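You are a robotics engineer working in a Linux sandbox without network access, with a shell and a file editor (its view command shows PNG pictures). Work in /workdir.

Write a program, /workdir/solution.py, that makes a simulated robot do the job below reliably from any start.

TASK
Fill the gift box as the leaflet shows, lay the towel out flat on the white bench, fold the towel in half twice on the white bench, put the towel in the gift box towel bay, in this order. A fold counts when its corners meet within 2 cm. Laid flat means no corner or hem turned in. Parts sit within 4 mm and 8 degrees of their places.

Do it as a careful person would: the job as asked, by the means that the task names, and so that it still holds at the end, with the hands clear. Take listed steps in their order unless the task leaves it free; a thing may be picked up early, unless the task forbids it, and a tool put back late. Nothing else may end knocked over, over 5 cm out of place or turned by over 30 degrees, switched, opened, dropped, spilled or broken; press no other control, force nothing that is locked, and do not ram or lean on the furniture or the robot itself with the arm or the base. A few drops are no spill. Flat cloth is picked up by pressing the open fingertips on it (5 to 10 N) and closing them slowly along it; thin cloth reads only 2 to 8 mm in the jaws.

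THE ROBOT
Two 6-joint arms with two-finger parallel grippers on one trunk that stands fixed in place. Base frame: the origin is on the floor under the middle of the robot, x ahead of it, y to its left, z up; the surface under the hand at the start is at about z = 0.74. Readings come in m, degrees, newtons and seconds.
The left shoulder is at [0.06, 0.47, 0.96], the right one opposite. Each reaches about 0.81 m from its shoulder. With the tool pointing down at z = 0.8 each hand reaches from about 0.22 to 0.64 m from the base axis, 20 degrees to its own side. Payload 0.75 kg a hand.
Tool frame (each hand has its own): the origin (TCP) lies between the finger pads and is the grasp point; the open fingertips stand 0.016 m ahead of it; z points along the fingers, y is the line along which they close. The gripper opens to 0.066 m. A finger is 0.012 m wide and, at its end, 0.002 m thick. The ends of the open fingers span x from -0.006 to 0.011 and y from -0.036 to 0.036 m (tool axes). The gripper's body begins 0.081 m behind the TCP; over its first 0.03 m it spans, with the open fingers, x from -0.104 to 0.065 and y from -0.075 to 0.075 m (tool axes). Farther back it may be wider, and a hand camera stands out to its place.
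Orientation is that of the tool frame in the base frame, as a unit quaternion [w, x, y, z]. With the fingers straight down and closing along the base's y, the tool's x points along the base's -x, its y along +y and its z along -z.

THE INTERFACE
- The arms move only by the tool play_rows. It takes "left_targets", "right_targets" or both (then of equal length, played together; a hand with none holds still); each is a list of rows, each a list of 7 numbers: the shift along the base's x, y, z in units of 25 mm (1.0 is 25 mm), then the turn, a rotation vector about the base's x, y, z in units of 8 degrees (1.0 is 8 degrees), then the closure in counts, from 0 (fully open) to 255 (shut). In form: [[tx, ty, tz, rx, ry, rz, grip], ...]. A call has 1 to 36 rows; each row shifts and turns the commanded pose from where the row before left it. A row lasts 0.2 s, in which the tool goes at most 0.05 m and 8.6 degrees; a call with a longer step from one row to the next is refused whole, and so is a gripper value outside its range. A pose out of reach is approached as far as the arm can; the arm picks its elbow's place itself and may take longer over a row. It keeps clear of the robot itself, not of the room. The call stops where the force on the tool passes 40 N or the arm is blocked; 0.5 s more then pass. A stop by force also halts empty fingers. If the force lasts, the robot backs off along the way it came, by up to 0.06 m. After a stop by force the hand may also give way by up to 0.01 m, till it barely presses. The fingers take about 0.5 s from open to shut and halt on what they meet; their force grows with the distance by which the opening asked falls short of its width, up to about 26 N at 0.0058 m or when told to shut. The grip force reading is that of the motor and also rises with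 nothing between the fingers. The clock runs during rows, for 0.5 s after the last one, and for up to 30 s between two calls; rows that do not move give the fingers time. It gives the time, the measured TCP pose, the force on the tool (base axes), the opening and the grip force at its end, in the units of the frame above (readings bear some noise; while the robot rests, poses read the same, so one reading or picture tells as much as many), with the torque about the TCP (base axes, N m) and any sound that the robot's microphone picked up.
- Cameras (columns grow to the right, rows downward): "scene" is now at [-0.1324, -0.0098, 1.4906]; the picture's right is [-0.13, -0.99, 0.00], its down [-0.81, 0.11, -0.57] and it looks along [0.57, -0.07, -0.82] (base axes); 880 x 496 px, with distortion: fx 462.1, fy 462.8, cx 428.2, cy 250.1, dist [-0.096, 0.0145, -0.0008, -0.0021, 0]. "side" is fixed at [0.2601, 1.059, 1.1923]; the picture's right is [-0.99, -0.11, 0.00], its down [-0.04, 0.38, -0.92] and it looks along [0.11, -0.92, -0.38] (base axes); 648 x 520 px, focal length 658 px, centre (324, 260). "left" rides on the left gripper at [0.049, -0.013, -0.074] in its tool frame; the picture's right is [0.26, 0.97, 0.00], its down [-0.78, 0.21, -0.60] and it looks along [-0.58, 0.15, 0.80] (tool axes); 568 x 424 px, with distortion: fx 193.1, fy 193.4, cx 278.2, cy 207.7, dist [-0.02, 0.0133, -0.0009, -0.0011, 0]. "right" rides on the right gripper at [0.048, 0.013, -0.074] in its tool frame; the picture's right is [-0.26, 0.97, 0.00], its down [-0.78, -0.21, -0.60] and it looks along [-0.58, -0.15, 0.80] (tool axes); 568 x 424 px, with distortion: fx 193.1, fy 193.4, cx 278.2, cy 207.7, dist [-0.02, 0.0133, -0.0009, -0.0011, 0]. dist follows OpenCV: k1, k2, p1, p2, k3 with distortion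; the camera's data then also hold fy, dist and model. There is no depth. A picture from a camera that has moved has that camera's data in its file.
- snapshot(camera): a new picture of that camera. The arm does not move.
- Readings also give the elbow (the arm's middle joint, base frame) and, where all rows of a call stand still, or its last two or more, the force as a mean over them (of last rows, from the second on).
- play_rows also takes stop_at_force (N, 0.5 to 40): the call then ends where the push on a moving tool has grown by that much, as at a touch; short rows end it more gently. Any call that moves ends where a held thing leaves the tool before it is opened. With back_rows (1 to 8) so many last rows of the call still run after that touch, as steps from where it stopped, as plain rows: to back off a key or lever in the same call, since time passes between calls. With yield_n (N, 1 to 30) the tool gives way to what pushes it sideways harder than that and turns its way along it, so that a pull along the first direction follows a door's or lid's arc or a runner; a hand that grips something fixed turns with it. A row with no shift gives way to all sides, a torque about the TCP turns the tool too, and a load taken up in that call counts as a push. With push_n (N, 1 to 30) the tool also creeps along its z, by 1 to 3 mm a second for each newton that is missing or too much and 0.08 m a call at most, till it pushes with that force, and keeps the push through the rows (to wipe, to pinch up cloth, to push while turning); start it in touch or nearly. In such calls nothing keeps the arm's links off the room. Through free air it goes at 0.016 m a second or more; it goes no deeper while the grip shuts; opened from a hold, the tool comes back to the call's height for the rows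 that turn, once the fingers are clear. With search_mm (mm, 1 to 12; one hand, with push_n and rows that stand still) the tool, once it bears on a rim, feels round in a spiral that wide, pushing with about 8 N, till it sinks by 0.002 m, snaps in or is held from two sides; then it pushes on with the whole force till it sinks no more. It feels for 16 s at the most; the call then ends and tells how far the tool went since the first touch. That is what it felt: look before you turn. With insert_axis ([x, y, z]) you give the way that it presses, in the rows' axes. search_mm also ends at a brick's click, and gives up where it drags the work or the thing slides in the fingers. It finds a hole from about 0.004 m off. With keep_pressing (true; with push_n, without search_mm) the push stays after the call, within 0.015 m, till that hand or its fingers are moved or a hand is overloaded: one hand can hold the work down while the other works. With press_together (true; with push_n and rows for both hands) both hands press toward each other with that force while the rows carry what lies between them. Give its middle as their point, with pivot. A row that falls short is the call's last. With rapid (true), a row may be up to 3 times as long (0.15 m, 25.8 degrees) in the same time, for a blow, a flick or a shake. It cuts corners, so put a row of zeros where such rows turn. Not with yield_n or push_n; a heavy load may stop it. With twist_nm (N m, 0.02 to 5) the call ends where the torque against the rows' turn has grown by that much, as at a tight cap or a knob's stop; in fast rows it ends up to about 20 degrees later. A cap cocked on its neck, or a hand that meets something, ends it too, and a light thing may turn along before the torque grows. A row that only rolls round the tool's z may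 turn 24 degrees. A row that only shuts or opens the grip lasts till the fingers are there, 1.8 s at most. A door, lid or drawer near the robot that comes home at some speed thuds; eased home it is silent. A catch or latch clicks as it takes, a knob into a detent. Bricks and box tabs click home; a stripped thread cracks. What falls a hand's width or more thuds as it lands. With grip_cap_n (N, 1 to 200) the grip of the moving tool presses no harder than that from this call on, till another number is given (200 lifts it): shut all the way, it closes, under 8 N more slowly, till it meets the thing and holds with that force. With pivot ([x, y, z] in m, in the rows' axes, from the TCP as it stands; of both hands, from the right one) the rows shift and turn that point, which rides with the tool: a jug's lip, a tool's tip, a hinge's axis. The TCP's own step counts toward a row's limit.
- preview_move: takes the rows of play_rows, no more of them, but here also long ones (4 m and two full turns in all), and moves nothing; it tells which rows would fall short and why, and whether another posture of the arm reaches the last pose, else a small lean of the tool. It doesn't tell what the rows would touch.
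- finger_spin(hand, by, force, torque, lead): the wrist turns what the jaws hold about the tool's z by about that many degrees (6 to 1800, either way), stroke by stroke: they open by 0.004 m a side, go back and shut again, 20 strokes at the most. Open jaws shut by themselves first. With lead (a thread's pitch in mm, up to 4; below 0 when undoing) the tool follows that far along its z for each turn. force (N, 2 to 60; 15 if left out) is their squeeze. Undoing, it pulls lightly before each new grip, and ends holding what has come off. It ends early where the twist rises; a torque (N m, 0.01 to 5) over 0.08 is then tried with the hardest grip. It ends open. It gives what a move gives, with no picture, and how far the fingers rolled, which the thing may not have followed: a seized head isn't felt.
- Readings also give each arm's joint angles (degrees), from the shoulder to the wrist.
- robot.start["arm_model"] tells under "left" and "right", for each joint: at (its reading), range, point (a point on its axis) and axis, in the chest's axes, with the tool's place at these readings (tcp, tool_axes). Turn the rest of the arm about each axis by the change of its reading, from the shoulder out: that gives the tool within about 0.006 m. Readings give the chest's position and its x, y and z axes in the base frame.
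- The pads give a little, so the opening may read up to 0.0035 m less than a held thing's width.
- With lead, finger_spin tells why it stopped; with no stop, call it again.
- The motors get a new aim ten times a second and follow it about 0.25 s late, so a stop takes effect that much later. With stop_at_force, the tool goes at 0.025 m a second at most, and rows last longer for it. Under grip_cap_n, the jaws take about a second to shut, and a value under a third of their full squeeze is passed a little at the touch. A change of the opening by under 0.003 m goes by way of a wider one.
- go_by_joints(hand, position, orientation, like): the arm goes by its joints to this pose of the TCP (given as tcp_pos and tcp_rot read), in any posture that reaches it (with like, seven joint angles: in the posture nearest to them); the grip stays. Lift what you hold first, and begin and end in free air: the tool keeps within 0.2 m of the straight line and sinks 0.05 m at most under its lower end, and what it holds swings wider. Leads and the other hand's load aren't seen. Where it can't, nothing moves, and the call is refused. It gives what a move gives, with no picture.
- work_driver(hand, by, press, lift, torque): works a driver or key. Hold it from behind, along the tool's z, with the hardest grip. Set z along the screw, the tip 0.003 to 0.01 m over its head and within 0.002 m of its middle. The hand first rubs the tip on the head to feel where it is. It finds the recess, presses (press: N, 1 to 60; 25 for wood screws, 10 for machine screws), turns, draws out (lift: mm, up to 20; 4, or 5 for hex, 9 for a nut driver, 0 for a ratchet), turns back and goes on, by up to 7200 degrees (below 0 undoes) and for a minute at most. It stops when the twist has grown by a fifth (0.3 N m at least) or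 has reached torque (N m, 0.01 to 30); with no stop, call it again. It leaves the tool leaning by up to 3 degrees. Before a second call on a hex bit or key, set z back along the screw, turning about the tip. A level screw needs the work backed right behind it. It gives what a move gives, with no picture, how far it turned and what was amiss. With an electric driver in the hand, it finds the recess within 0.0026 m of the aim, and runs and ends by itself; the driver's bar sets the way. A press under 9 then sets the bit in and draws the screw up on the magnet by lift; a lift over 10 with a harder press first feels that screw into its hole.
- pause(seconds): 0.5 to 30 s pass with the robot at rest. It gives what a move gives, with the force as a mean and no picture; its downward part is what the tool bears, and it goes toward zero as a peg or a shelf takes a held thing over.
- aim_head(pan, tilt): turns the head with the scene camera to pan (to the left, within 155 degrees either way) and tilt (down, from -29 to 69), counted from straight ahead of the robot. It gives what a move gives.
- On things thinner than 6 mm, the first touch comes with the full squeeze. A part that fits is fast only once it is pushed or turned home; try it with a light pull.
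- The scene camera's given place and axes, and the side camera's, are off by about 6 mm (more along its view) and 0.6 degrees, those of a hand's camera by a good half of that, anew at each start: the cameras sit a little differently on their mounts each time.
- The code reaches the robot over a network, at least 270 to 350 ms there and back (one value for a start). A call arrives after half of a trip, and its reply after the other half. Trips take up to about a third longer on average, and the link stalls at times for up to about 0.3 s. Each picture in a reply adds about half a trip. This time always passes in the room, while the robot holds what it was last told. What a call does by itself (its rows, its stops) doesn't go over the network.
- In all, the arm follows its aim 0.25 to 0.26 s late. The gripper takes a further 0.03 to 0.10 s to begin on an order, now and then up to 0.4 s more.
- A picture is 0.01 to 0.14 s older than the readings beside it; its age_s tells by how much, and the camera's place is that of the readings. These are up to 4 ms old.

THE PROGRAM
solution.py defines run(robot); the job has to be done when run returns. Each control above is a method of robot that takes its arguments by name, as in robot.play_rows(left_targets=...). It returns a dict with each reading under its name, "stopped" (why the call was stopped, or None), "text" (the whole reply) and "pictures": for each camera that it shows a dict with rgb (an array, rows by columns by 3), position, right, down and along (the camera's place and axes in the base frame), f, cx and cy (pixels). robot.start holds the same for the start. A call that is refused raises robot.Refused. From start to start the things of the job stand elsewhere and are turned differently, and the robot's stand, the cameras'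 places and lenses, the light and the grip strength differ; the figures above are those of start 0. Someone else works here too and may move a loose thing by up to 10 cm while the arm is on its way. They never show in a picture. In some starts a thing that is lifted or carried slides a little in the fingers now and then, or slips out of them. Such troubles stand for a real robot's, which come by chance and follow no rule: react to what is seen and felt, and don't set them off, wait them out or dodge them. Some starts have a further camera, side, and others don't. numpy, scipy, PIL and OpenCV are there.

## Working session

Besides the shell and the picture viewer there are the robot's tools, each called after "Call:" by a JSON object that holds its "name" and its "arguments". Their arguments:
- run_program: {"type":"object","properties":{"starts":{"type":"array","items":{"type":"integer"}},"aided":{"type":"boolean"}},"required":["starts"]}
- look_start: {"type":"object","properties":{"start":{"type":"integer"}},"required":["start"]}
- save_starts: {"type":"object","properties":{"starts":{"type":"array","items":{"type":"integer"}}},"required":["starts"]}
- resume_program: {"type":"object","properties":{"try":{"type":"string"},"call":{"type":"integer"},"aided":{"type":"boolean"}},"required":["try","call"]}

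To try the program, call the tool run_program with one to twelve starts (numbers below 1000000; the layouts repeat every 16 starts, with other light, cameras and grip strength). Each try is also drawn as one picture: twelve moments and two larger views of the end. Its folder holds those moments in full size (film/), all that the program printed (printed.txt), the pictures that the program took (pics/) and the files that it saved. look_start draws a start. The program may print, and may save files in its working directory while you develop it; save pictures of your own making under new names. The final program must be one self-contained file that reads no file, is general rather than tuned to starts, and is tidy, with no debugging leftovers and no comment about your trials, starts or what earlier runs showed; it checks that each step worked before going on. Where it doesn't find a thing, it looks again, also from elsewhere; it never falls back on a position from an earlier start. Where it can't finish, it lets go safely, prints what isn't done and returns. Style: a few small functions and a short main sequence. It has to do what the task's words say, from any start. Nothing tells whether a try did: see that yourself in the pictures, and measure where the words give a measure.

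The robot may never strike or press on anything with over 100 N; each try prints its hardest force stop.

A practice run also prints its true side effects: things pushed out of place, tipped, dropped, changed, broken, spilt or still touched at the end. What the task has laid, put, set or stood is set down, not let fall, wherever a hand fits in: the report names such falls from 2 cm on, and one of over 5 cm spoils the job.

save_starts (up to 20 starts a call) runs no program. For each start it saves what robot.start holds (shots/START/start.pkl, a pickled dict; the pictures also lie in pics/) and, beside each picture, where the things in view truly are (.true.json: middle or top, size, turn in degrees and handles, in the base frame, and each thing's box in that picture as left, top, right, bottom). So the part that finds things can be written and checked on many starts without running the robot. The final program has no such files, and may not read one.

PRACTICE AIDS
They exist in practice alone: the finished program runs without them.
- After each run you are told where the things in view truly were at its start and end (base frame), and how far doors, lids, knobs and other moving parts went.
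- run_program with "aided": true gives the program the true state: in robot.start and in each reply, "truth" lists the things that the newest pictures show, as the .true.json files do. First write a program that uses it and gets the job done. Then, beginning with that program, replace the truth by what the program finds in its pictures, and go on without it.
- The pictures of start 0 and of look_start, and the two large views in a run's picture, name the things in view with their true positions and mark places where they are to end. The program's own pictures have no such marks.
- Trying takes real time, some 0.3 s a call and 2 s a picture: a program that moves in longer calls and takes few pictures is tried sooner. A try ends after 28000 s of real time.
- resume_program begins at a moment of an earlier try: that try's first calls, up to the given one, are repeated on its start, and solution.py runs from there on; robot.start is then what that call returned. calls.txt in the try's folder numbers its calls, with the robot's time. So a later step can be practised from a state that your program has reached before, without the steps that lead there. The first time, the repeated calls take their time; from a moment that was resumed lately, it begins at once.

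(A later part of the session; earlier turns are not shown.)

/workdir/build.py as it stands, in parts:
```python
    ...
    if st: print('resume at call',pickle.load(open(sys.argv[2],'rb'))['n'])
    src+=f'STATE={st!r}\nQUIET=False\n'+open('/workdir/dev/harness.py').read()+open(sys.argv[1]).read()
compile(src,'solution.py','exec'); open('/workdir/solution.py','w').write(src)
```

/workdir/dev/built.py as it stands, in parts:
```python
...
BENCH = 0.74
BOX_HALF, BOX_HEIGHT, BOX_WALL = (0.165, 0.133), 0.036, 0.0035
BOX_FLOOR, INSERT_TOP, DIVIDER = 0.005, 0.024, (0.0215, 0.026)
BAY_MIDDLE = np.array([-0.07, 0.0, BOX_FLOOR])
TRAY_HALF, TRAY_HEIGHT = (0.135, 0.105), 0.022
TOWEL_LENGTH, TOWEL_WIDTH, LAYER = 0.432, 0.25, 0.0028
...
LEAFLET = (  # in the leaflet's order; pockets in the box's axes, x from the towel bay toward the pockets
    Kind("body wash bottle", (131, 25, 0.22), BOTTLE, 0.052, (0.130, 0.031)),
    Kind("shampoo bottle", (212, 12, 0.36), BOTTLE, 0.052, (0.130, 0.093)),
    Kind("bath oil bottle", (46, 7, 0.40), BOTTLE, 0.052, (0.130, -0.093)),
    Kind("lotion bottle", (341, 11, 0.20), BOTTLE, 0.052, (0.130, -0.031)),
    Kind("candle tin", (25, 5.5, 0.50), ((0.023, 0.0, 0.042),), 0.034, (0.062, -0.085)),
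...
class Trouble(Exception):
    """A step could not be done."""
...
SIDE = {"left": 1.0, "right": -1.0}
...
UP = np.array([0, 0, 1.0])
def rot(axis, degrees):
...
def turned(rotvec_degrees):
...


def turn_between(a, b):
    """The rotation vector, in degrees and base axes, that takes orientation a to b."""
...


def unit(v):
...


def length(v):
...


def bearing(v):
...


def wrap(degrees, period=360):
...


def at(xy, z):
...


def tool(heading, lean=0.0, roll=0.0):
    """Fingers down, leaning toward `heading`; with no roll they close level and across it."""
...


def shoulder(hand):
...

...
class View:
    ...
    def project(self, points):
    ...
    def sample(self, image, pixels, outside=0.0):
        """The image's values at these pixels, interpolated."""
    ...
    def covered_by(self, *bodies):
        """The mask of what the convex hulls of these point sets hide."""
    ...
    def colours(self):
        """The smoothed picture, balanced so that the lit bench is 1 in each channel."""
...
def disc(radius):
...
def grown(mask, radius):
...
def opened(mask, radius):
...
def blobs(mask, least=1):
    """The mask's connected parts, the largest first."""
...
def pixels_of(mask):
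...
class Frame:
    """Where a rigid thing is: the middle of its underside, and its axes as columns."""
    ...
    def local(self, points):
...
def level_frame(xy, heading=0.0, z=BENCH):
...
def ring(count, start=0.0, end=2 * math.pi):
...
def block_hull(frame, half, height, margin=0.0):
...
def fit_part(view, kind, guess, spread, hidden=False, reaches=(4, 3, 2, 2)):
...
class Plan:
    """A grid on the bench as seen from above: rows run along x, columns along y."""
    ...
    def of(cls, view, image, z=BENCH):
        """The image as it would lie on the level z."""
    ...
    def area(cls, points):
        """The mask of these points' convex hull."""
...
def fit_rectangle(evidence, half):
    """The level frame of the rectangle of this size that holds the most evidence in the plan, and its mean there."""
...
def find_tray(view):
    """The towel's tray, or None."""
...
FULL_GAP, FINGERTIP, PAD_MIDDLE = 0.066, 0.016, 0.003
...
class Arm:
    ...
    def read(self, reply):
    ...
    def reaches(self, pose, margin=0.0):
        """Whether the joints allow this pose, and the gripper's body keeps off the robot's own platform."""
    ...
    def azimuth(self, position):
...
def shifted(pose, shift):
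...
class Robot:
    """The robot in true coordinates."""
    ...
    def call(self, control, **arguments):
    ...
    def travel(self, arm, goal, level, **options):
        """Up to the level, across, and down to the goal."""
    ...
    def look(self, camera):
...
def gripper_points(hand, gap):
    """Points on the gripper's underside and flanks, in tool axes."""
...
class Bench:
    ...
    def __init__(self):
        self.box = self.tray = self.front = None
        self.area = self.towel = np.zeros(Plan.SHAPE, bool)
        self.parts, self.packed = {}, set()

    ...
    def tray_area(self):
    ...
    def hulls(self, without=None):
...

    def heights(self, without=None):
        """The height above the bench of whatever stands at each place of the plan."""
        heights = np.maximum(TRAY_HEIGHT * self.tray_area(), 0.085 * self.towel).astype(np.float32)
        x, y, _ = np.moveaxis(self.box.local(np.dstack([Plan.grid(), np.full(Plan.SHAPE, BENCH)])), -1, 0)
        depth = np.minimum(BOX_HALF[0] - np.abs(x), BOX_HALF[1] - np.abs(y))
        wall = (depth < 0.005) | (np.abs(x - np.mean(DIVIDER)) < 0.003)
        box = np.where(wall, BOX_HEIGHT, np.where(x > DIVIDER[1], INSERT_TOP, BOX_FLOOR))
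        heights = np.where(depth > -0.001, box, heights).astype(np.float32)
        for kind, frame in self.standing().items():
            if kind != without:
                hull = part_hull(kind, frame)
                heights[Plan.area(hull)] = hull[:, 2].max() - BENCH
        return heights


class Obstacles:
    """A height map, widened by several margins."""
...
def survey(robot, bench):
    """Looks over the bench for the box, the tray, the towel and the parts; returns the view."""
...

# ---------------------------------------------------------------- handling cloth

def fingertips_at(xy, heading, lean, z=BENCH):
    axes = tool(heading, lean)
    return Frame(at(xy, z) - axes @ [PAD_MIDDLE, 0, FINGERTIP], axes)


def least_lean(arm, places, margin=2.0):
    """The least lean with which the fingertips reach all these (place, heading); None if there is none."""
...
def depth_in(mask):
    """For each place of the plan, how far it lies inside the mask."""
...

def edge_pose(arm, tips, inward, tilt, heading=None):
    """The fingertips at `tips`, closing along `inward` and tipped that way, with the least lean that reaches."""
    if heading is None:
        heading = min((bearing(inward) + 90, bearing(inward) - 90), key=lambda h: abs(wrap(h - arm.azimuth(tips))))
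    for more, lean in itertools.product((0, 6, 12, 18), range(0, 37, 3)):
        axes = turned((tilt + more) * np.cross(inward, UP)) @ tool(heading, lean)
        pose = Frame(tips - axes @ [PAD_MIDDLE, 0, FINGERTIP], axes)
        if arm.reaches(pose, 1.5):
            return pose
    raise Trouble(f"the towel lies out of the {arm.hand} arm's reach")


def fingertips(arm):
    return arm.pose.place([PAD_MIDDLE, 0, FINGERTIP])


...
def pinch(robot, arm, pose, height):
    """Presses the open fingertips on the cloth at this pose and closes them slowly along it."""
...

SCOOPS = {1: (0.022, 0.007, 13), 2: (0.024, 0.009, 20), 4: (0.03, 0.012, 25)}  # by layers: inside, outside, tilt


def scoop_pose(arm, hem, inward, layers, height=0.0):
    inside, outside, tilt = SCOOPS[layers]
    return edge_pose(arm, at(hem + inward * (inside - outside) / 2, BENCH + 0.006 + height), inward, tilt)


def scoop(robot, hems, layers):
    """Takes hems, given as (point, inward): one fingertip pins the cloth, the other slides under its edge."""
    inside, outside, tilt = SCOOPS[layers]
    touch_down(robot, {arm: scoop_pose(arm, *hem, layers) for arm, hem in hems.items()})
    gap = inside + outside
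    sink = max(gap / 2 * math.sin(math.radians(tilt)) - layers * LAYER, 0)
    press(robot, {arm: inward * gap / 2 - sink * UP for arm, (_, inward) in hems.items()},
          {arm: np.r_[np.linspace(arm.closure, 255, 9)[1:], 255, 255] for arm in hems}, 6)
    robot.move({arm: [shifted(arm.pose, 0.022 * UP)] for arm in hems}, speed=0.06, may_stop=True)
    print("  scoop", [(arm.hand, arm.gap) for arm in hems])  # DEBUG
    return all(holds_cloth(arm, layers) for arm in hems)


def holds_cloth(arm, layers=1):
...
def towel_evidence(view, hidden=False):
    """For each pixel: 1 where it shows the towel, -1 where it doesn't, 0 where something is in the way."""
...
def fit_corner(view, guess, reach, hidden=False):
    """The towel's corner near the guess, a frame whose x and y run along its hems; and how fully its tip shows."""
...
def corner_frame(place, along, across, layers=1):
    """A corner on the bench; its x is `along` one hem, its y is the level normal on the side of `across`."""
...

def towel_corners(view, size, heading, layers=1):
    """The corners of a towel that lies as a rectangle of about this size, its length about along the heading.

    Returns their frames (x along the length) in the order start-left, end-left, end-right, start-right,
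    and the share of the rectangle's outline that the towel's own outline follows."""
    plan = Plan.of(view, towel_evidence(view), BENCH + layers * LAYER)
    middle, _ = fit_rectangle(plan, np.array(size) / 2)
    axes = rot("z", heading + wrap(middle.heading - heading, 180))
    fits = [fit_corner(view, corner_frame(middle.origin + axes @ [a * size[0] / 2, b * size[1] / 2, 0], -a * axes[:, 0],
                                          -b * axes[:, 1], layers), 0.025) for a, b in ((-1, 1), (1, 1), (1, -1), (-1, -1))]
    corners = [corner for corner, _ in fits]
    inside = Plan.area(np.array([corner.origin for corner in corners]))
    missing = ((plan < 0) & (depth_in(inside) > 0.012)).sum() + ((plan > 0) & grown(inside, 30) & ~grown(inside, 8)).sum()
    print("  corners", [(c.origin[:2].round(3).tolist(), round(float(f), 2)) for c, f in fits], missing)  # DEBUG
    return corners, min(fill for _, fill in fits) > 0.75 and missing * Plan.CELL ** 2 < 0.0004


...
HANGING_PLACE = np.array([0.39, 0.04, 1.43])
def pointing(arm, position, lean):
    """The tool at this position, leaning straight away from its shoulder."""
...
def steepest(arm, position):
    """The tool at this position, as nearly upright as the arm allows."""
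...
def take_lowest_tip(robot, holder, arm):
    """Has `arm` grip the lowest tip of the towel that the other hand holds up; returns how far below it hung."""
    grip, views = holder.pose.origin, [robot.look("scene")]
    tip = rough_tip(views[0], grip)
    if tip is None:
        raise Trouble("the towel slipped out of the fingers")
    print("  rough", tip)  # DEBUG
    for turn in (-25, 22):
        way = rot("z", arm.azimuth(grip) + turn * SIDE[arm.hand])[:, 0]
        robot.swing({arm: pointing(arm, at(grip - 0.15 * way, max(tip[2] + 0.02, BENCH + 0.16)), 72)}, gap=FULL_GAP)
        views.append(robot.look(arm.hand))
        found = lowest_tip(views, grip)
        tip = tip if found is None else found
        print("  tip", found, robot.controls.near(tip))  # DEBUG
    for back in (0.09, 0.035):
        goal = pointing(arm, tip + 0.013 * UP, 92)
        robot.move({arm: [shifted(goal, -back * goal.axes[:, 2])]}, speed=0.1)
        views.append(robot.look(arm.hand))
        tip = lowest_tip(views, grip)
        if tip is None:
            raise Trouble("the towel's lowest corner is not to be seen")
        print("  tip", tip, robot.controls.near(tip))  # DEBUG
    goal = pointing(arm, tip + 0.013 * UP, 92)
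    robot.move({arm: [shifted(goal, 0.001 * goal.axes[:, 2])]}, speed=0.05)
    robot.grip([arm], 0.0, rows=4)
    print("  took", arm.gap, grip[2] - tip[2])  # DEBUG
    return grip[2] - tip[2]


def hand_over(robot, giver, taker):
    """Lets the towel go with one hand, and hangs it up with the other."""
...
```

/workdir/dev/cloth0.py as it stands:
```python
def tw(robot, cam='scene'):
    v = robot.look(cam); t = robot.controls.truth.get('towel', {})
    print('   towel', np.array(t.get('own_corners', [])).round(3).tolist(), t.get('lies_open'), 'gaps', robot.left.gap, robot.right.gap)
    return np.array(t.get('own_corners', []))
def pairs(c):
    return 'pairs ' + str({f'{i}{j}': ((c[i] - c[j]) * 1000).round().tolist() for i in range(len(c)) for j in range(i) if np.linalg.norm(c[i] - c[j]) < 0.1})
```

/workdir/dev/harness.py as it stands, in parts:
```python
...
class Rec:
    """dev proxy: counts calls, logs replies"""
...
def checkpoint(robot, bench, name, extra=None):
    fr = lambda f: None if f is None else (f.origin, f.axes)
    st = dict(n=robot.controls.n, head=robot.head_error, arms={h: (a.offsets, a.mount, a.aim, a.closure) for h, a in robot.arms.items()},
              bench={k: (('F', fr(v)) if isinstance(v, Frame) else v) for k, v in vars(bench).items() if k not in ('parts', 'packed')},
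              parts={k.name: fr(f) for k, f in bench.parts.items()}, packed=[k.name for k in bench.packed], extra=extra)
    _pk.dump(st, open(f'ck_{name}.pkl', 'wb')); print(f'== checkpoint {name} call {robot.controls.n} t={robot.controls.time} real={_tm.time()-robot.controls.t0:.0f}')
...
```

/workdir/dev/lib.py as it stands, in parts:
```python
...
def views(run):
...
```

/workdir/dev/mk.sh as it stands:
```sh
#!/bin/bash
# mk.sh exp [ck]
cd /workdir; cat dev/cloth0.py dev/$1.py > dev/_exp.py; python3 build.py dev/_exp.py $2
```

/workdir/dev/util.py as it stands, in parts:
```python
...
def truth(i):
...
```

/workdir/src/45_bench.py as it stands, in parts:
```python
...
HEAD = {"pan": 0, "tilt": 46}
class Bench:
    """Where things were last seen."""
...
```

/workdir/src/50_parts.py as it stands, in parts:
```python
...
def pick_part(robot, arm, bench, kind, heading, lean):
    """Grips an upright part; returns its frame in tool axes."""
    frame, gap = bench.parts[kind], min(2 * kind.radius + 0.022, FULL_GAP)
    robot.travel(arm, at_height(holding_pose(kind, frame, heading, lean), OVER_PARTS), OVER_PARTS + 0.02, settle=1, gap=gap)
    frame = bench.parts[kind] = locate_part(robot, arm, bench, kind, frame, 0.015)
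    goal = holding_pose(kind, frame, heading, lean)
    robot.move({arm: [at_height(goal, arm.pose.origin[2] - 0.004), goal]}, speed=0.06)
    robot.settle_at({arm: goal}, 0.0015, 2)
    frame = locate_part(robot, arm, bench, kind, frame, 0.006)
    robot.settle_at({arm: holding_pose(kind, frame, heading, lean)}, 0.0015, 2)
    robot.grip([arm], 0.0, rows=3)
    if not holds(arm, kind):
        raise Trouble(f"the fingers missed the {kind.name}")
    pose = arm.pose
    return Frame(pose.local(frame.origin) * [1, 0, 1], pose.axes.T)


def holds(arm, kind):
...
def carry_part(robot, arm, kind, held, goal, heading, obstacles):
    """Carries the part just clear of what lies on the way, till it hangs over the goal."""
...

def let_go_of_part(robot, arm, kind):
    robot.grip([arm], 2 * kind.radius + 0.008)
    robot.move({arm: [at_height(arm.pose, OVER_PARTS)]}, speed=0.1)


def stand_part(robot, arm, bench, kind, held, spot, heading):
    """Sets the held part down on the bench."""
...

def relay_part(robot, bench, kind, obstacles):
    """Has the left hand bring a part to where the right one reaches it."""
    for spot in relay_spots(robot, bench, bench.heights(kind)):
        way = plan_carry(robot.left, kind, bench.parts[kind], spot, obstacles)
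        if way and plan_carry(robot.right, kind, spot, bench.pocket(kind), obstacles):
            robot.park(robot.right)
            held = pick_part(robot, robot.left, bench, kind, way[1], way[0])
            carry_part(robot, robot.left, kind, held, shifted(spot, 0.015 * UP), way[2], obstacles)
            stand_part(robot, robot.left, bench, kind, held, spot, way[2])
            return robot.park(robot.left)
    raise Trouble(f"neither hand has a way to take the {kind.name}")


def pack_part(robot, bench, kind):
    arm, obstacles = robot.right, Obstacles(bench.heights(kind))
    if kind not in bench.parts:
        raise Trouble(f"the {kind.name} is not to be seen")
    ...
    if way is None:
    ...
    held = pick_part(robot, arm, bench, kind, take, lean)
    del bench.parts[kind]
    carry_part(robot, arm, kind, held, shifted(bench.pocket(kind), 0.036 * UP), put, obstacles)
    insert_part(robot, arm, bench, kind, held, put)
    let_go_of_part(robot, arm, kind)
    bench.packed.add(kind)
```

```bash
cd /workdir && python3 - <<'EOF'
import re
p='src/60_cloth.py'; s=open(p).read()
a=s.index('def edge_pose'); b=s.index('def fingertips(arm)')
s=s[:a]+'''def reaching(arm, tips, axes):
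    """The fingertips at `tips` with these axes, leaned away from the shoulder no more than the reach asks."""
    hinge = rot("z", arm.azimuth(tips) - 90)[:, 0]
    for lean in range(0, 70, 3):
        leaned = turned(lean * hinge) @ axes
        pose = Frame(tips - leaned @ [PAD_MIDDLE, 0, FINGERTIP], leaned)
        if arm.reaches(pose, 2.5):
            return pose
    raise Trouble(f"the towel would be out of the {arm.hand} arm's reach")


'''+s[b:]
a=s.index('def scoop_pose'); b=s.index('def scoop(robot')
s=s[:a]+'''def scoop_pose(arm, hem, inward, layers, height=0.0):
    """The open fingertips astride a hem and tipped toward the cloth, with the least lean along it that reaches."""
    inside, outside, tilt = SCOOPS[layers]
    tips = at(hem + inward * (inside - outside) / 2, BENCH + 0.006 + height)
    heading = arm.azimuth(tips) + wrap(bearing(inward) + 90 - arm.azimuth(tips), 180)
    for more, lean in itertools.product((0, 6, -6, 12), range(0, 37, 3)):
        axes = turned((tilt + more) * np.cross(inward, UP)) @ tool(heading, lean)
        pose = Frame(tips - axes @ [PAD_MIDDLE, 0, FINGERTIP], axes)
        if arm.reaches(pose, 1.5):
            return pose
    raise Trouble(f"the towel lies out of the {arm.hand} arm's reach")


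'''+s[b:]
a=s.index('def towel_corners'); 
s=s[:a]+'''def towel_corners(view, folds):
    """The corners of the towel if it lies as a rectangle, folded so many times, its length about along y.

    Their frames have x along that length and come in the order far left, far right, near right, near left."""
    layers, size = 2 ** folds, np.array([TOWEL_LENGTH / (1 + (folds > 1)), TOWEL_WIDTH / (1 + (folds > 0))])
    plan = Plan.of(view, towel_evidence(view), BENCH + layers * LAYER)
    middle, _ = fit_rectangle(plan, size / 2)
    axes = rot("z", wrap(middle.heading + 90, 180) - 90)
    fits = [fit_corner(view, corner_frame(middle.origin + axes @ [a * size[0] / 2, b * size[1] / 2, 0], -a * axes[:, 0],
                                          -b * axes[:, 1], layers), 0.025) for a, b in ((-1, 1), (1, 1), (1, -1), (-1, -1))]
    places = np.array([corner.origin for corner, _ in fits])
    inside = Plan.area(places)
    astray = ((plan < 0) & (depth_in(inside) > 0.012)).sum() + ((plan > 0) & grown(inside, 30) & ~grown(inside, 8)).sum()
    excess = np.linalg.norm(places - np.roll(places, -1, 0), axis=1) - np.tile(size, 2)
    print("  corners", places[:, :2].round(3).tolist(), [round(float(f), 2) for _, f in fits], astray, (excess * 1000).round())  # DEBUG
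    print("  truth", robot_truth())  # DEBUG
    least, most = EXCESS[folds]
    if min(fill for _, fill in fits) < 0.75 or astray * Plan.CELL ** 2 > 0.0004 or excess.min() < least or excess.max() > most:
        return None
    return [corner for corner, _ in fits]


def see_corner(robot, arm, guess, reach):
    corner, fill = fit_corner(robot.look(arm.hand), guess, reach)
    print("  corner", arm.hand, ((corner.origin - guess.origin) * 1000).round(), round(float(fill), 2), robot.controls.near(corner.origin))  # DEBUG
    if fill < 0.5 or length(corner.origin - guess.origin) > reach - 0.002:
        raise Trouble("a corner of the towel is not where it was seen")
    return corner


def take_hems(robot, corners, inset, layers):
    """Has each arm scoop the hem that runs along its corner's x, `inset` from that corner."""
    def hems():
        return {arm: (corner.place([inset, 0, 0]), corner.axes[:, 1]) for arm, corner in corners.items()}

    for _ in range(3):
        hover = {arm: scoop_pose(arm, *hem, layers, 0.035) for arm, hem in hems().items()}
        level = max(BENCH + 0.1, *(arm.pose.origin[2] for arm in corners))
        robot.move({arm: [reaching(arm, at(pose.origin, level), pose.axes), pose] for arm, pose in hover.items()},
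                   settle=1, gap=sum(SCOOPS[layers][:2]))
        corners = {arm: see_corner(robot, arm, corner, 0.03) for arm, corner in corners.items()}
        if scoop(robot, hems(), layers):
            return corners
        robot.move({arm: [shifted(arm.pose, -0.014 * UP)] for arm in corners}, speed=0.06, may_stop=True)
        let_go(robot, {arm: -inward for arm, (_, inward) in hems().items()})
    raise Trouble("the fingers keep missing the towel's hem")


def check_hold(arms, layers=1):
    if not all(holds_cloth(arm, layers) for arm in arms):
        raise Trouble("the towel slipped out of the fingers")


def let_go(robot, ways, gap=0.032):
    """Opens the fingers, and lifts the hands off the way that each hem falls."""
    robot.grip(ways, gap, rows=2)
    robot.move({arm: [reaching(arm, fingertips(arm) + out * way + up * UP, arm.pose.axes)
                      for out, up in ((0.008, 0.012), (0.01, 0.05))] for arm, way in ways.items()}, speed=0.07, may_stop=True)


'''
s=s.replace('''SCOOPS = {1: (0.022, 0.007, 13), 2: (0.024, 0.009, 20), 4: (0.03, 0.012, 25)}  # by layers: inside, outside, tilt


''','')
s=s.replace('''# ---------------------------------------------------------------- handling cloth

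''','''# ---------------------------------------------------------------- handling cloth

SCOOPS = {1: (0.022, 0.007, 13), 2: (0.024, 0.009, 20), 4: (0.03, 0.012, 25)}  # by layers: inside, outside, tilt
EXCESS = ((-0.013, 0.015), (-0.02, 0.016), (-0.02, 0.02))  # by folds: how far a side may be off its length
INSET = 0.025  # a single hem is held this far from its corner


''')
open(p,'w').write(s)

open('src/62_room.py','w').write('''# ---------------------------------------------------------------- making room for the towel

def towel_site(bench):
    """Where the flat towel's near right corner is to lie: in reach of both hands, and well clear of the box."""
    near, grid = max(0.285, bench.front + 0.025), Plan.grid()
    taken = grown(Plan.area(block_hull(bench.box, BOX_HALF, 0)), 16)
    for hull in bench.hulls():
        taken |= grown(Plan.area(hull), 32)
    beside = taken & (grid[..., 0] > near - 0.02) & (grid[..., 0] < near + TOWEL_WIDTH + 0.01)
    return np.array([near, grid[beside][:, 1].max(initial=-0.06), BENCH])


def heap_grips(robot, bench):
    """Arms and poses with which to take hold of an outer part of the towel, off any rim; the best first."""
    grid, heights = Plan.grid(), bench.heights(towel=False)
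    rims = cv2.morphologyEx(heights, cv2.MORPH_GRADIENT, disc(1)) > 0.01
    off_rim, obstacles = np.minimum(depth_in(~rims), 0.03), Obstacles(heights * (heights > TRAY_HEIGHT))
    middle, options = grid[bench.towel].mean(0), []
    for arm, turn in itertools.product(robot.arms.values(), range(-60, 61, 15)):
        heading = arm.azimuth(middle) + turn
        across = np.round(0.025 / Plan.CELL * rot("z", heading)[:2, 1]).astype(int)
        clear, cloth = (np.minimum.reduce([np.roll(plan, side * across, (0, 1)) for side in (-1, 0, 1)])
                        for plan in (off_rim, np.minimum(depth_in(bench.towel), 0.016)))
        worth = (1.5 * cloth + clear + 0.1 * np.linalg.norm(grid - middle, axis=2) - ~bench.towel
                 - 0.3 * np.maximum(np.linalg.norm(grid - shoulder(arm.hand)[:2], axis=2), 0.55)).astype(np.float32)
        for _ in range(4):
            _, best, _, cell = cv2.minMaxLoc(worth)
            cv2.circle(worth, cell, 16, -9, -1)
            lean = least_lean(arm, [(Plan.places(cell), heading)])
            pose = None if lean is None else fingertips_at(Plan.places(cell), heading, lean, BENCH + 0.008)
            if pose and best > -0.9 and obstacles.room(pose.place(gripper_points(arm.hand, 0.06))):
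                options.append((best - abs(turn) / 20000, arm, pose))
    return [option[1:] for option in sorted(options, key=lambda option: -option[0])]


def take_heap(robot, bench):
    """Grips the towel anywhere and lifts it a little; returns the arm that holds it."""
    missed = []
    for _ in range(5):
        survey(robot, bench)
        grips = heap_grips(robot, bench) if bench.towel.any() else []
        grips = [grip for grip in grips if all(length(grip[1].origin - place) > 0.03 for place in missed)]
        if not grips:
            break
        arm, pose = grips[0]
        robot.travel(arm, shifted(pose, 0.07 * UP), BENCH + 0.15, settle=1, gap=0.06)
        view = robot.look(arm.hand)
        spot = pose.place([PAD_MIDDLE, 0, FINGERTIP]) + 0.012 * ring(12)
        if view.sample(towel_evidence(view), view.project(spot)).sum() < 0:
            continue
        pinch(robot, arm, pose, 0.008)
        robot.move({arm: [reaching(arm, fingertips(arm) + 0.12 * UP, pose.axes)]}, speed=0.1)
        print("  heap", arm.hand, pose.origin, arm.gap)  # DEBUG
        if holds_cloth(arm):
            return arm
        missed.append(pose.origin)
    raise Trouble("the towel could not be taken hold of")


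def put_down(robot, bench, arms):
    """Lowers the towel that these hands hold onto the free part of the bench, and lets go."""
    spot, ways = towel_site(bench) + [0.11, 0.12, 0], {}
    for arm in arms:
        place = spot + [0, 0.09 * SIDE[arm.hand] * (len(arms) - 1), 0]
        ways[arm] = [reaching(arm, at(xy, z), tool(arm.azimuth(xy))) for xy, z in (
            (fingertips(arm), max(fingertips(arm)[2], 1.08)), (place, 1.08), (place, BENCH + 0.04))]
    robot.move(ways, speed=0.14, may_stop=True)
    robot.grip(arms, FULL_GAP)
    robot.move({arm: [reaching(arm, fingertips(arm) + 0.1 * UP, arm.pose.axes)] for arm in arms}, may_stop=True)


def tray_grip(tray):
    return fingertips_at(tray.place([0.003 - TRAY_HALF[0], 0, 0]), tray.heading - 90, 0, BENCH + 0.008)


def slide_tray(robot, bench, goal):
    """Takes the tray by its near rim and slides it to the goal."""
    arm = robot.left
    for _ in range(3):
        if length(bench.tray.origin - goal.origin) < 0.02 and abs(bench.tray.heading - goal.heading) < 10:
            return
        grip = tray_grip(bench.tray)
        robot.travel(arm, reaching(arm, at(grip.origin, BENCH + 0.07), grip.axes), BENCH + 0.12, settle=1, gap=0.04)
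        seen = find_tray(robot.look(arm.hand))
        print("  tray", seen and (seen.origin - bench.tray.origin, seen.heading - bench.tray.heading))  # DEBUG
        if seen and length(seen.origin - bench.tray.origin) < 0.02:
            robot.move({arm: [shifted(tray_grip(seen), 0.03 * UP), tray_grip(seen)]}, speed=0.06)
            robot.grip([arm], 0.0, rows=3)
            print("  tray gap", arm.gap)  # DEBUG
            robot.move({arm: [shifted(tray_grip(goal), 0.001 * UP)]}, speed=0.08, turn_rate=15)
            robot.grip([arm], 0.03)
            robot.move({arm: [reaching(arm, fingertips(arm) + 0.05 * UP, arm.pose.axes)]}, speed=0.1)
        survey(robot, bench)
    raise Trouble("the tray could not be slid to its place")


def tray_siding(robot, bench):
    """A place for the tray behind the part of the bench that the towel needs."""
    left_edge = Plan.grid()[bench.area & (np.abs(Plan.grid()[..., 0] - bench.front - 0.4) < 0.05)][:, 1].max()
    y = min(left_edge - 0.125, shoulder("left")[1])
    places = [level_frame((bench.front + depth + TRAY_HALF[0], y)) for depth in np.arange(0.405, 0.3, -0.005)]
    return next((place for place in places if robot.left.reaches(shifted(tray_grip(place), 0.03 * UP), 1.0)), places[-1])


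def make_room(robot, bench):
    """Takes the towel off its tray, and slides the tray to the back of the bench."""
    for _ in range(4):
        survey(robot, bench)
        if bench.tray is None:
            return
        if not (bench.towel & grown(bench.tray_area(), 6)).any():
            bench.tray_home = bench.tray_home or bench.tray
            return slide_tray(robot, bench, tray_siding(robot, bench))
        put_down(robot, bench, [take_heap(robot, bench)])
    raise Trouble("the towel could not be taken off the tray")


''')

p='src/45_bench.py'; s=open(p).read()
s=s.replace("self.box = self.tray = self.front = None","self.box = self.tray = self.tray_home = self.front = None")
s=s.replace("def heights(self, without=None):","def heights(self, without=None, towel=True):").replace("0.085 * self.towel)","0.085 * towel * self.towel)")
open(p,'w').write(s)

p='src/65_hang.py'; s=open(p).read()
s=s.replace('''    print("  took", arm.gap, grip[2] - tip[2])  # DEBUG
    return grip[2] - tip[2]
''','''    print("  took", arm.gap, grip[2] - tip[2], holder.gap)  # DEBUG
    if holds_cloth(arm):
        return grip[2] - tip[2]
    robot.move({arm: [shifted(goal, -0.12 * goal.axes[:, 2])]}, speed=0.1, gap=FULL_GAP)
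    return None
''').replace("returns how far below it hung.","returns how far below it hung,\n    or None if the fingers missed it.")
s=s.rstrip()+'''


def take_diagonal(robot, holder):
    """Goes from any grip on the towel to one by two opposite corners: the lowest tip is always a corner."""
    robot.move({holder: [steepest(holder, at(HANGING_PLACE, z)) for z in (1.1, 1.38)]}, speed=0.14, settle=4)
    by_corner = False
    for _ in range(6):
        check_hold([holder])
        taker = robot.left if holder is robot.right else robot.right
        drop = take_lowest_tip(robot, holder, taker)
        if drop and by_corner and drop > 0.9 * math.hypot(TOWEL_LENGTH, TOWEL_WIDTH):
            return
        if drop:
            hand_over(robot, holder, taker)
            holder, by_corner = taker, True
    raise Trouble("two opposite corners of the towel could not be found")


'''
open(p,'w').write(s)

open('src/70_spread.py','w').write('''# ---------------------------------------------------------------- laying the towel out

TIP_INSET = 0.008  # a corner that is held by its tip is held this far in, along either hem


def lay_diagonal(robot, site):
    """Stretches the towel between its two held corners and trails it down, the other two toward the robot."""
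    diagonal = math.hypot(TOWEL_LENGTH, TOWEL_WIDTH)
    middle = site[1] + diagonal / 2 - 0.015
    robot.move({arm: [pointing(arm, (0.36, 0.08 + 0.14 * SIDE[arm.hand], 1.16), 50)] for arm in robot.arms.values()},
               speed=0.14)
    for steps in ((0.0, 0.3),), ((-0.02, 0.225), (0.175, 0.045), (0.195, 0.012)):
        robot.move({arm: [reaching(arm, np.array([site[0] + x, middle + (diagonal / 2 - 0.007) * SIDE[arm.hand], BENCH + z]),
                                   tool(-58 * SIDE[arm.hand], 20)) for x, z in steps] for arm in robot.arms.values()},
                   speed=0.13, settle=2)
        check_hold(robot.arms.values())


def hem_line(view, ear):
    """How plainly the long hem of this ear runs on over the other layer, as a dark line."""
    shade = np.log(np.maximum(view.colours[..., 1], 0.02))
    along, across = np.arange(0.17, 0.29, 0.002), np.arange(-0.05, 0.05, 0.001)
    points = ear.place(np.stack(np.meshgrid(along, across, [0.002], indexing="ij"), -1)[:, :, 0])
    strip, cloth = view.sample(shade, view.project(points)), view.sample(towel_evidence(view), view.project(points))
    groove = np.minimum(np.roll(strip, 5, 1), np.roll(strip, -5, 1)) - strip
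    groove = np.clip(groove, -0.1, 0.1) * (np.minimum(np.roll(cloth, 9, 1), np.roll(cloth, -9, 1)) > 0.5)
    rows = np.arange(len(along))
    return max(groove[rows, np.linspace(first, first + drift, len(rows)).round().astype(int)].mean()
               for first in range(28, 73) for drift in range(-22, 23))


def upper_ear(robot):
    """Of the two free corners of the diagonally laid towel, the one of the upper layer, with the arm on its side."""
    view, ears = robot.look("scene"), []
    cloth = blobs(opened(Plan.of(view, towel_evidence(view), BENCH + LAYER) > 0, 2))
    places = Plan.places(pixels_of(cloth[0])) if cloth else np.zeros((0, 2))
    for arm, other in itertools.permutations(robot.arms.values()):
        own, opposite = fingertips(arm)[:2], fingertips(other)[:2]
        side = places[(places[:, 1] - (own[1] + opposite[1]) / 2) * SIDE[arm.hand] > 0.04]
        if len(side):
            tip = side[np.argmin(side[:, 0])]
            ear, fill = fit_corner(view, corner_frame(tip, opposite - tip, own - tip), 0.025)
            ears.append((hem_line(view, ear), fill, arm, ear))
            print("  ear", arm.hand, ear.origin, round(ear.heading), round(float(fill), 2), round(float(ears[-1][0]), 3), robot.controls.near(ear.origin))  # DEBUG
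    line, fill, arm, ear = max(ears, key=lambda found: found[0], default=(0, 0, None, None))
    if line < 0.02 or fill < 0.6:
        raise Trouble("the towel's upper corner is not to be seen")
    return arm, ear


def lay_by_hem(robot, site, insets):
    """Lifts the towel by the long hem that both hands hold, and trails it down toward the robot."""
    def way(arm, steps):
        y = site[1] + TOWEL_LENGTH / 2 + (TOWEL_LENGTH / 2 + 0.003 - insets[arm]) * SIDE[arm.hand]
        axes = tool((-50 if insets[arm] == TIP_INSET else -75) * SIDE[arm.hand], 12)
        return [reaching(arm, np.array([site[0] + x, y, BENCH + z]), axes) for x, z in steps]

    for steps, speed in (((0.15, 0.3), (0.29, 0.275)), 0.12), (((0.3, 0.238), (0.21, 0.19), (0.04, 0.045), (0.018, 0.014)), 0.15):
        robot.move({arm: way(arm, steps) for arm in insets}, speed=speed, settle=2)
        check_hold(insets)
    let_go(robot, dict.fromkeys(insets, np.array([-1.0, 0, 0])), 0.04)


def spread_towel(robot, bench, _):
    make_room(robot, bench)
    site = towel_site(bench)
    checkpoint(robot, bench, "room")  # DEBUG
    take_diagonal(robot, take_heap(robot, bench))
    checkpoint(robot, bench, "diag")  # DEBUG
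    lay_diagonal(robot, site)
    checkpoint(robot, bench, "crown")  # DEBUG
    arm, ear = upper_ear(robot)
    let_go(robot, {arm: np.array([0, SIDE[arm.hand], 0])}, 0.04)
    take_hems(robot, {arm: ear}, INSET, 1)
    lay_by_hem(robot, site, {other: INSET if other is arm else TIP_INSET for other in robot.arms.values()})


''')

open('src/75_fold.py','w').write('''# ---------------------------------------------------------------- folding the towel and stowing it

TRAIL = 0.8  # a lifted and drawn towel reaches this share of its length from the fingers
DESCENT = ((0.07, 0.105), (0.03, 0.075), (0.016, 0.04))  # of a folding hem: how far short of its goal, how high


def swapped(corner):
    return Frame(corner.origin, corner.axes[:, [1, 0, 2]])


def fold_over(robot, starts, goals, inset, layers, pull):
    """Folds the towel so that the corner at each arm's start comes onto the corner at its goal.

    Their frames have x along the hem and y toward the fold. The towel is first drawn back by `pull`."""
    starts = take_hems(robot, starts, inset, layers)
    way = unit(sum(at(goals[arm].origin - starts[arm].origin, 0) for arm in starts))
    span = np.mean([length(goals[arm].origin - starts[arm].origin) for arm in starts])
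    axes = {arm: tool(bearing(way) + 90 * np.sign(wrap(bearing(-arm.pose.axes[:, 0]) - bearing(way)))) for arm in starts}

    def go(steps, speed):
        robot.move({arm: [reaching(arm, at(goal.place([inset, 0, 0]) - back * way, BENCH + height), axes[arm])
                          for back, height in steps] for arm, goal in goals.items()}, speed=speed, settle=1)
        check_hold(starts, layers)

    goals = {arm: shifted(goal, -pull * way) for arm, goal in goals.items()}
    go([(0.9 * span - pull, 0.3 * span), (TRAIL * span, 0.4 * span)], 0.1)
    view = robot.look("scene")
    goals = {arm: fit_corner(view, goal, 0.05)[0] for arm, goal in goals.items()}
    print("  goal", [robot.controls.near(goal.origin) for goal in goals.values()])  # DEBUG
    if layers == 1:
        goals = {arm: see_corner(robot, arm, goal, 0.03) for arm, goal in goals.items()}
    go([(span / 2, 0.45 * span), (0.28 * span, 0.41 * span), *[step for step in DESCENT if step[1] < 0.35 * span],
        (0.013, 0.005 + 2 * layers * LAYER)], 0.07)
    print(pairs(tw(robot, "left")))  # DEBUG
    let_go(robot, dict.fromkeys(starts, way))
    print(pairs(tw(robot, "left")), [goal.origin for goal in goals.values()])  # DEBUG


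def fold_lengthwise(robot, bench, corners):
    """With both hands, lays the near long hem on the far one."""
    far_left, far_right, near_right, near_left = corners
    crease = np.mean([corner.origin[0] for corner in corners])
    fold_over(robot, {robot.left: near_left, robot.right: near_right}, {robot.left: far_left, robot.right: far_right},
              INSET, 1, max(crease - max(bench.front + 0.03, 0.31), 0.01))


def fold_across(robot, bench, corners):
    """With the left hand, lays the strip's left end on its right end."""
    far_left, far_right, _, _ = corners
    fold_over(robot, {robot.left: swapped(far_left)}, {robot.left: swapped(far_right)}, 0.04, 2,
              max(-0.02 - far_right.origin[1], 0.015))


def way_into_bay(arm, bench, hem, grip_side):
    """The cost and the poses of the best way to trail the folded towel into its bay from the open end, held at `hem`."""
    obstacles, options = Obstacles(bench.heights(towel=False)), []
    for sign, tilt in itertools.product((1, -1), (8, 0, -8)):
        way = sign * bench.box.axes[:, 1]
        heading = bearing(-way) + grip_side
        axes = turned(tilt * np.cross(-way, UP)) @ tool(heading)
        middle = bench.box.place(BAY_MIDDLE) + axes[:, 0] * hem
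        try:
            poses = [reaching(arm, middle + along * way + height * UP, axes) for along, height in BAY_PATH]
        except Trouble:
            continue
        room = min(obstacles.room(pose.place(gripper_points(arm.hand, 0.024))) for pose in poses[-2:])
        if room:
            turn = abs(wrap(heading - arm.azimuth(middle))) + 2 * length(turn_between(axes, poses[-1].axes))
            options.append((turn / 100 + (1.5, 0.5, 0, 0)[room - 1] - tilt / 50, way, poses))
    if not options:
        raise Trouble("the right hand has no way into the towel bay")
    return min(options, key=lambda option: option[0])[1:]


BAY_PATH = ((-0.085, 0.33), (-0.095, 0.21), (-0.03, 0.185), (0.045, 0.105), (0.08, 0.04), (0.09, 0.008))  # along, height


def stow_towel(robot, bench, corners):
    """With the right hand, takes the folded towel by its open end and trails it into the bay."""
    arm, inset = robot.right, 0.052
    corner = take_hems(robot, {arm: swapped(corners[1])}, inset, 4)[arm]
    inward, heading = corner.axes[:, 1], bearing(-arm.pose.axes[:, 0])
    grip_side = 90 * np.sign(wrap(heading - bearing(inward)))
    hem = (inset - TOWEL_WIDTH / 4) * np.sign(corner.axes[:, 0] @ arm.pose.axes[:, 0])
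    robot.move({arm: [reaching(arm, fingertips(arm) + ahead * inward + height * UP, tool(bearing(inward) + grip_side))
                      for ahead, height in ((0.02, 0.09), (0.03, 0.31))]}, speed=0.1)
    check_hold([arm], 4)
    way, poses = way_into_bay(arm, bench, hem, grip_side)
    robot.move({arm: poses[:1]}, speed=0.1, settle=3)
    check_hold([arm], 4)
    tw(robot)  # DEBUG
    robot.move({arm: poses[1:]}, speed=0.07, settle=1)
    check_hold([arm], 4)
    print(pairs(tw(robot, "right")))  # DEBUG
    let_go(robot, {arm: 0.3 * way}, 0.024)
    print(pairs(tw(robot, "right")))  # DEBUG


''')
EOF
cat >> dev/harness.py <<'EOF'
_REC = []
_init = Rec.__init__
def _init2(s, *a): _init(s, *a); _REC[:] = [s]
Rec.__init__ = _init2
def robot_truth():
    t = _REC[0].truth.get('towel', {}); return np.array(t.get('own_corners', [])).round(3).tolist(), t.get('lies_open')
def tw(robot, cam='scene'):
    v = robot.look(cam); t = robot.controls.truth.get('towel', {})
    print('   towel', *robot_truth(), 'gaps', robot.left.gap, robot.right.gap)
    return np.array(t.get('own_corners', []))
def pairs(c):
    return 'pairs ' + str({f'{i}{j}': ((c[i] - c[j]) * 1000).round().tolist() for i in range(len(c)) for j in range(i) if np.linalg.norm(c[i] - c[j]) < 0.1})
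EOF
echo > dev/cloth0.py
cat > dev/t8.py <<'EOF'
from lib import *
import types
for run,n in (('018_start0',211),('024_start0',213)):
    v=views(run)[n]
    class A:
        def __init__(s,h): s.hand=h; s.pose=v.pose[h]
    r=types.SimpleNamespace(look=lambda c:v, arms={h:A(h) for h in SIDE}, controls=types.SimpleNamespace(near=lambda p:''))
    print(upper_ear(r)[0].hand)
# reach of the paths on all layouts
class Fake(Arm):
    def __init__(s,h): s.hand=h
class R:
    arms={h:Fake(h) for h in SIDE}; left,right=arms['left'],arms['right']
    def move(s,ways,**k): print('   ',[(a.hand,[round(float(np.degrees(np.arccos(-p.axes[2,2])))) for p in w]) for a,w in ways.items()])
import built
built.check_hold=lambda *a:None; built.let_go=lambda *a:None
for site in ([0.285,-0.06,0.74],[0.285,0.02,0.74],[0.32,0.0,0.74]):
    print(site); r=R(); site=np.array(site)
    lay_diagonal(r,site); lay_by_hem(r,site,{r.left:TIP_INSET,r.right:INSET});lay_by_hem(r,site,{r.right:TIP_INSET,r.left:INSET})
EOF
cd dev && python3 t8.py
```

```text
  ear left [0.409 0.298 0.742] -62 0.99 -0.002 
  ear right [0.422 0.046 0.742] 64 1.0 0.1 
right
  ear left [0.296 0.274 0.742] -59 1.0 -0.0 
  ear right [0.307 0.027 0.742] 61 1.0 0.1 
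right
[0.285, -0.06, 0.74]
    [('left', [50]), ('right', [50])]
    [('left', [20]), ('right', [20])]
    [('left', [20, 20, 20]), ('right', [20, 20, 20])]
    [('left', [12, 12]), ('right', [15, 34])]
    [('left', [12, 12, 12, 12]), ('right', [34, 12, 12, 12])]
    [('right', [12, 33]), ('left', [12, 12])]
    [('right', [30, 12, 12, 12]), ('left', [12, 12, 12, 12])]
[0.285, 0.02, 0.74]
    [('left', [50]), ('right', [50])]
    [('left', [20]), ('right', [20])]
    [('left', [20, 20, 20]), ('right', [20, 20, 20])]
    [('left', [12, 12]), ('right', [29, 50])]
    [('left', [12, 12, 12, 12]), ('right', [47, 26, 12, 12])]
    [('right', [24, 45]), ('left', [12, 12])]
    [('right', [45, 24, 12, 12]), ('left', [12, 12, 12, 12])]
[0.32, 0.0, 0.74]
    [('left', [50]), ('right', [50])]
    [('left', [20]), ('right', [20])]
    [('left', [20, 20, 20]), ('right', [20, 20, 20])]
    [('left', [12, 12]), ('right', [29, 52])]
    [('left', [12, 12, 12, 12]), ('right', [52, 29, 12, 12])]
    [('right', [27, 48]), ('left', [12, 12])]
    [('right', [48, 27, 12, 12]), ('left', [12, 12, 12, 12])]
```

```bash
cd /workdir && grep -E "located|held|box |off|down" runs/011_start0/printed.txt | cut -c1-110 | head -40; cat > src/90_main.py <<'EOF'
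# ---------------------------------------------------------------- the job

def free_hands(robot, bench):
    """Sets down whatever the hands hold, and opens them."""
    try:
        if bench.in_hand:
            return_part(robot, bench)
        holders = [arm for arm in robot.arms.values() if arm.closure == 255 and 0.001 < arm.gap < 0.02]
        if holders and max(fingertips(arm)[2] for arm in holders) > BENCH + 0.04:
            put_down(robot, bench, holders)
    except (Trouble, robot.controls.Refused) as trouble:
        print("While freeing the hands:", trouble)
    bench.in_hand = None
    for arm in robot.arms.values():
        if arm.closure == 255:
            robot.grip([arm], min(arm.gap + 0.02, FULL_GAP))


def attempt(step, robot, bench, *arguments):
    """Runs a step; if it goes wrong, says why, frees the hands and returns False."""
    try:
        step(robot, bench, *arguments)
        return True
    except (Trouble, robot.controls.Refused) as trouble:
        print(f"{step.__name__.replace('_', ' ')}: {trouble}")
        print(_tb.format_exc()[-500:] if not isinstance(trouble, Trouble) else "", robot.controls.n)  # DEBUG
        free_hands(robot, bench)
        return False


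def insist(step, robot, bench, *arguments, tries=5):
    """Runs a step till it works, with a new look over the bench after each failure."""
    for _ in range(tries):
        if attempt(step, robot, bench, *arguments):
            return
        attempt(survey, robot, bench)
    raise Trouble(f"gave up on the step '{step.__name__.replace('_', ' ')}'")


def pack_towel(robot, bench, done=0):
    """Takes the towel through its steps and looks after each; one that spoils it has them begun anew."""
    steps, failed = (spread_towel, fold_lengthwise, fold_across, stow_towel), False
    for _ in range(20):
        insist(survey, robot, bench)
        checkpoint(robot, bench, f"done{done}_{robot.controls.n}", done)  # DEBUG
        if done == len(steps) and towel_in_bay(bench):
            return
        corners = towel_corners(bench.view, done - 1) if 0 < done < len(steps) else None
        done = done if corners else 0
        print("STEP", steps[done].__name__)  # DEBUG
        if attempt(steps[done], robot, bench, corners):
            done, failed = done + 1, False
        else:
            done, failed = 0 if failed else done, True
    raise Trouble("gave up on the towel")


def return_tray(robot, bench):
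    if bench.tray_home:
        slide_tray(robot, bench, bench.tray_home)


def do_job(robot, bench):
    robot.call("aim_head", **HEAD)
    insist(calibrate, robot, bench)
    checkpoint(robot, bench, "cal")  # DEBUG
    for kind in LEAFLET:
        insist(pack_part, robot, bench, kind, tries=6)
        checkpoint(robot, bench, f"p{len(bench.packed)}")  # DEBUG
    pack_towel(robot, bench)
    insist(return_tray, robot, bench)


def run(controls):
    do_job(Robot(controls), Bench())
EOF
python3 - <<'EOF'
p='/workdir/src/45_bench.py'; s=open(p).read()
s=s.replace("self.box = self.tray = self.tray_home = self.front = None","self.view = self.box = self.tray = self.tray_home = self.front = self.in_hand = None")
s=s.replace('''    view = robot.look("scene")
    found = find_box''','''    view = bench.view = robot.look("scene")
    found = find_box''')
open(p,'w').write(s)
p='/workdir/dev/harness.py'; s=open(p).read()
s=s.replace("if k not in ('parts', 'packed')","if k not in ('parts', 'packed', 'view', 'in_hand')")
open(p,'w').write(s)
p='/workdir/src/75_fold.py'; s=open(p).read()
s+='''def towel_in_bay(bench):
    """Whether the last look over the bench shows the folded towel inside the bay's walls."""
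    cloth = blobs(opened(Plan.of(bench.view, towel_evidence(bench.view), BENCH + 0.02) > 0, 2))
    if not cloth:
        return False
    places = Plan.places(pixels_of(cloth[0]))
    x, y, _ = bench.box.local(np.c_[places, np.full(len(places), BENCH)]).T
    sides = np.sort(cv2.minAreaRect(places.astype(np.float32))[1])
    print("  in bay", x.min(), x.max(), y.min(), y.max(), sides, robot_truth())  # DEBUG
    return (-BOX_HALF[0] < x.min() and x.max() < DIVIDER[1] and np.abs(y).max() < BOX_HALF[1]
            and np.all(np.abs(sides - (TOWEL_WIDTH / 2, TOWEL_LENGTH / 2)) < 0.028))


'''
open(p,'w').write(s)
p='/workdir/src/50_parts.py'; s=open(p).read()
s=s.replace('''    pose = arm.pose
    return Frame(pose.local(frame.origin) * [1, 0, 1], pose.axes.T)
''','''    held = Frame(arm.pose.local(frame.origin) * [1, 0, 1], arm.pose.axes.T)
    bench.in_hand = arm, kind, held, bench.parts.pop(kind), heading
    return held
''')
s=s.replace('''def let_go_of_part(robot, arm, kind):
    robot.grip([arm], 2 * kind.radius + 0.008)
''','''def let_go_of_part(robot, arm, bench, kind):
    robot.grip([arm], 2 * kind.radius + 0.008)
    bench.in_hand = None
''').replace("let_go_of_part(robot, arm, kind)","let_go_of_part(robot, arm, bench, kind)").replace("    del bench.parts[kind]\n","")
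s=s.replace('''def relay_part(''','''def return_part(robot, bench):
    """Stands the part that is still in the fingers back where it was taken from."""
    arm, kind, held, spot, heading = bench.in_hand
    if holds(arm, kind):
        carry_part(robot, arm, kind, held, shifted(spot, 0.015 * UP), heading, Obstacles(bench.heights(kind)))
        stand_part(robot, arm, bench, kind, held, spot, heading)


def check_packed(robot, arm, bench, kind):
    view, pocket = robot.look(arm.hand), bench.pocket(kind)
    nearer = [hull for hull in bench.hulls() if length(hull.mean(0) - view.eye) < length(pocket.origin - view.eye)]
    frame, share, _ = fit_part(view, kind, pocket, (0.002, 0.002, 0.003, 2, 2, 1e-3), view.robot_mask | view.covered_by(*nearer))
    print("  packed", pocket.local(frame.origin) * 1000, turn_between(pocket.axes, frame.axes), round(share, 2), part_truth(kind))  # DEBUG


def relay_part(''')
s=s.replace("    bench.packed.add(kind)\n","    check_packed(robot, arm, bench, kind)\n    bench.packed.add(kind)\n")
open(p,'w').write(s)
EOF
cat >> dev/harness.py <<'EOF'
def part_truth(kind):
    T = _REC[0].truth; t, b = T.get(kind.name), T.get('gift box')
    if not t or not b: return ''
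    box = level_frame(b['centre'], b['yaw']); return 'truth', ((box.local(np.array(t['centre'])) - at(kind.pocket, BOX_FLOOR + kind.height / 2)) * 1000).round(1), t.get('tilt')
EOF
cat > dev/e_g1.py <<'EOF'
def experiment(robot, bench, extra):
    bench.tray_home = Frame(*extra); site = towel_site(bench); print(site)
    arm, ear = upper_ear(robot)
    let_go(robot, {arm: np.array([0, SIDE[arm.hand], 0])}, 0.04)
    take_hems(robot, {arm: ear}, INSET, 1)
    checkpoint(robot, bench, 'ear')
    lay_by_hem(robot, site, {other: INSET if other is arm else TIP_INSET for other in robot.arms.values()})
    steps = (fold_lengthwise, fold_across, stow_towel)
    for k in range(3):
        survey(robot, bench); checkpoint(robot, bench, f'done{k+1}')
        steps[k](robot, bench, towel_corners(bench.view, k))
    survey(robot, bench); checkpoint(robot, bench, f'done4'); print(towel_in_bay(bench))
    return_tray(robot, bench)
EOF
dev/mk.sh e_g1 runs/024_start0/ck_crown.pkl
```

```text
  located body wash bottle [-0.19  2.23  0.18] 0.83 0.73
  located body wash bottle [0.04 0.27 1.56] 0.73 0.74
  held [9.94 1.24 3.63] [ 1.41 -6.86  0.03] [np.float64(0.39), np.float64(0.67)]
  box [-0.4   1.39 -1.03] [0.08 0.02 0.12] 0.94 190
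  off [-10.18   0.45  37.13]
  held [-6.44 -0.49 -0.19] [-0.79  6.35 -0.09] [np.float64(0.64), np.float64(0.79)]
  box [0.08 0.2  0.32] [ 0.09 -0.06 -0.04] 0.94 161
  off [ 6.64  0.4  22.85]
  held [ 0.41 -0.42  0.35] [-0.19 -0.02  0.  ] [np.float64(0.84), np.float64(0.75)]
  box [ 0.02 -0.17 -0.16] [-0.01  0.03  0.  ] 0.89 155
  off [-0.24  0.19 23.27]
  down [-0.52  0.66 -0.95] [-0.1 -1.4 15.6]
  located shampoo bottle [-0.23  1.8   0.93] 0.73 0.9
  located shampoo bottle [1.22 0.82 0.36] 0.69 0.62
  held [-1.87 -2.22  1.13] [-1.03  2.23 -0.01] [np.float64(0.66), np.float64(0.67)]
  box [-1.39  0.51 -0.23] [-0.11 -0.05  0.17] 0.88 145
  off [-0.    5.49 38.79]
  held [-1.   -0.99  2.76] [ 0.72 -1.19  0.  ] [np.float64(0.78), np.float64(0.84)]
  box [0.68 0.18 0.14] [-0.02  0.01  0.02] 0.86 130
  off [ 0.68  0.25 27.29]
  down [-3.6   0.68  0.35] [-0.4  1.   7.8]
  located bath oil bottle [-0.11  3.54  0.51] 0.9 0.83
  located bath oil bottle [0.59 0.62 2.05] 0.73 0.71
  held [ 0.61 -1.27  4.36] [ 0.25 -0.21  0.  ] [np.float64(0.52), np.float64(0.72)]
  box [-0.01 -0.41  0.06] [ 0.09  0.04 -0.31] 0.91 137
  off [-0.28 -0.64 41.56]
  held [-0.42 -0.11 -0.2 ] [-0.26  0.24 -0.  ] [np.float64(0.7), np.float64(0.7)]
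  box [-0.13  0.28  0.08] [ 0.02  0.01 -0.01] 0.93 126
  off [-0.9  -0.23 24.14]
  down [-2.28 -0.81  0.01] [1.6 0.3 7.9]
  located lotion bottle [-0.07  2.2   0.1 ] 0.79 0.75
  located lotion bottle [-0.25  0.14  1.2 ] 0.71 0.83
  held [ 0.53 -1.18  1.65] [ 0.05  0.57 -0.  ] [np.float64(0.87), np.float64(0.82)]
  box [-0.17 -0.23 -0.13] [-0.04 -0.08  0.13] 0.95 94
  off [-1.23  0.06 36.91]
  held [-0.29  0.27  0.17] [ 0.08 -0.18  0.  ] [np.float64(0.86), np.float64(0.86)]
  box [-0.09  0.58 -0.12] [-0.05 -0.03  0.05] 0.92 80
  off [-0.28  0.37 24.37]
  down [-1.03 -0.39  0.33] [ 0.6 -1.5 12.2]
  located candle tin [0.54 3.84 0.95] 0.72 0.84
resume at call 213
```

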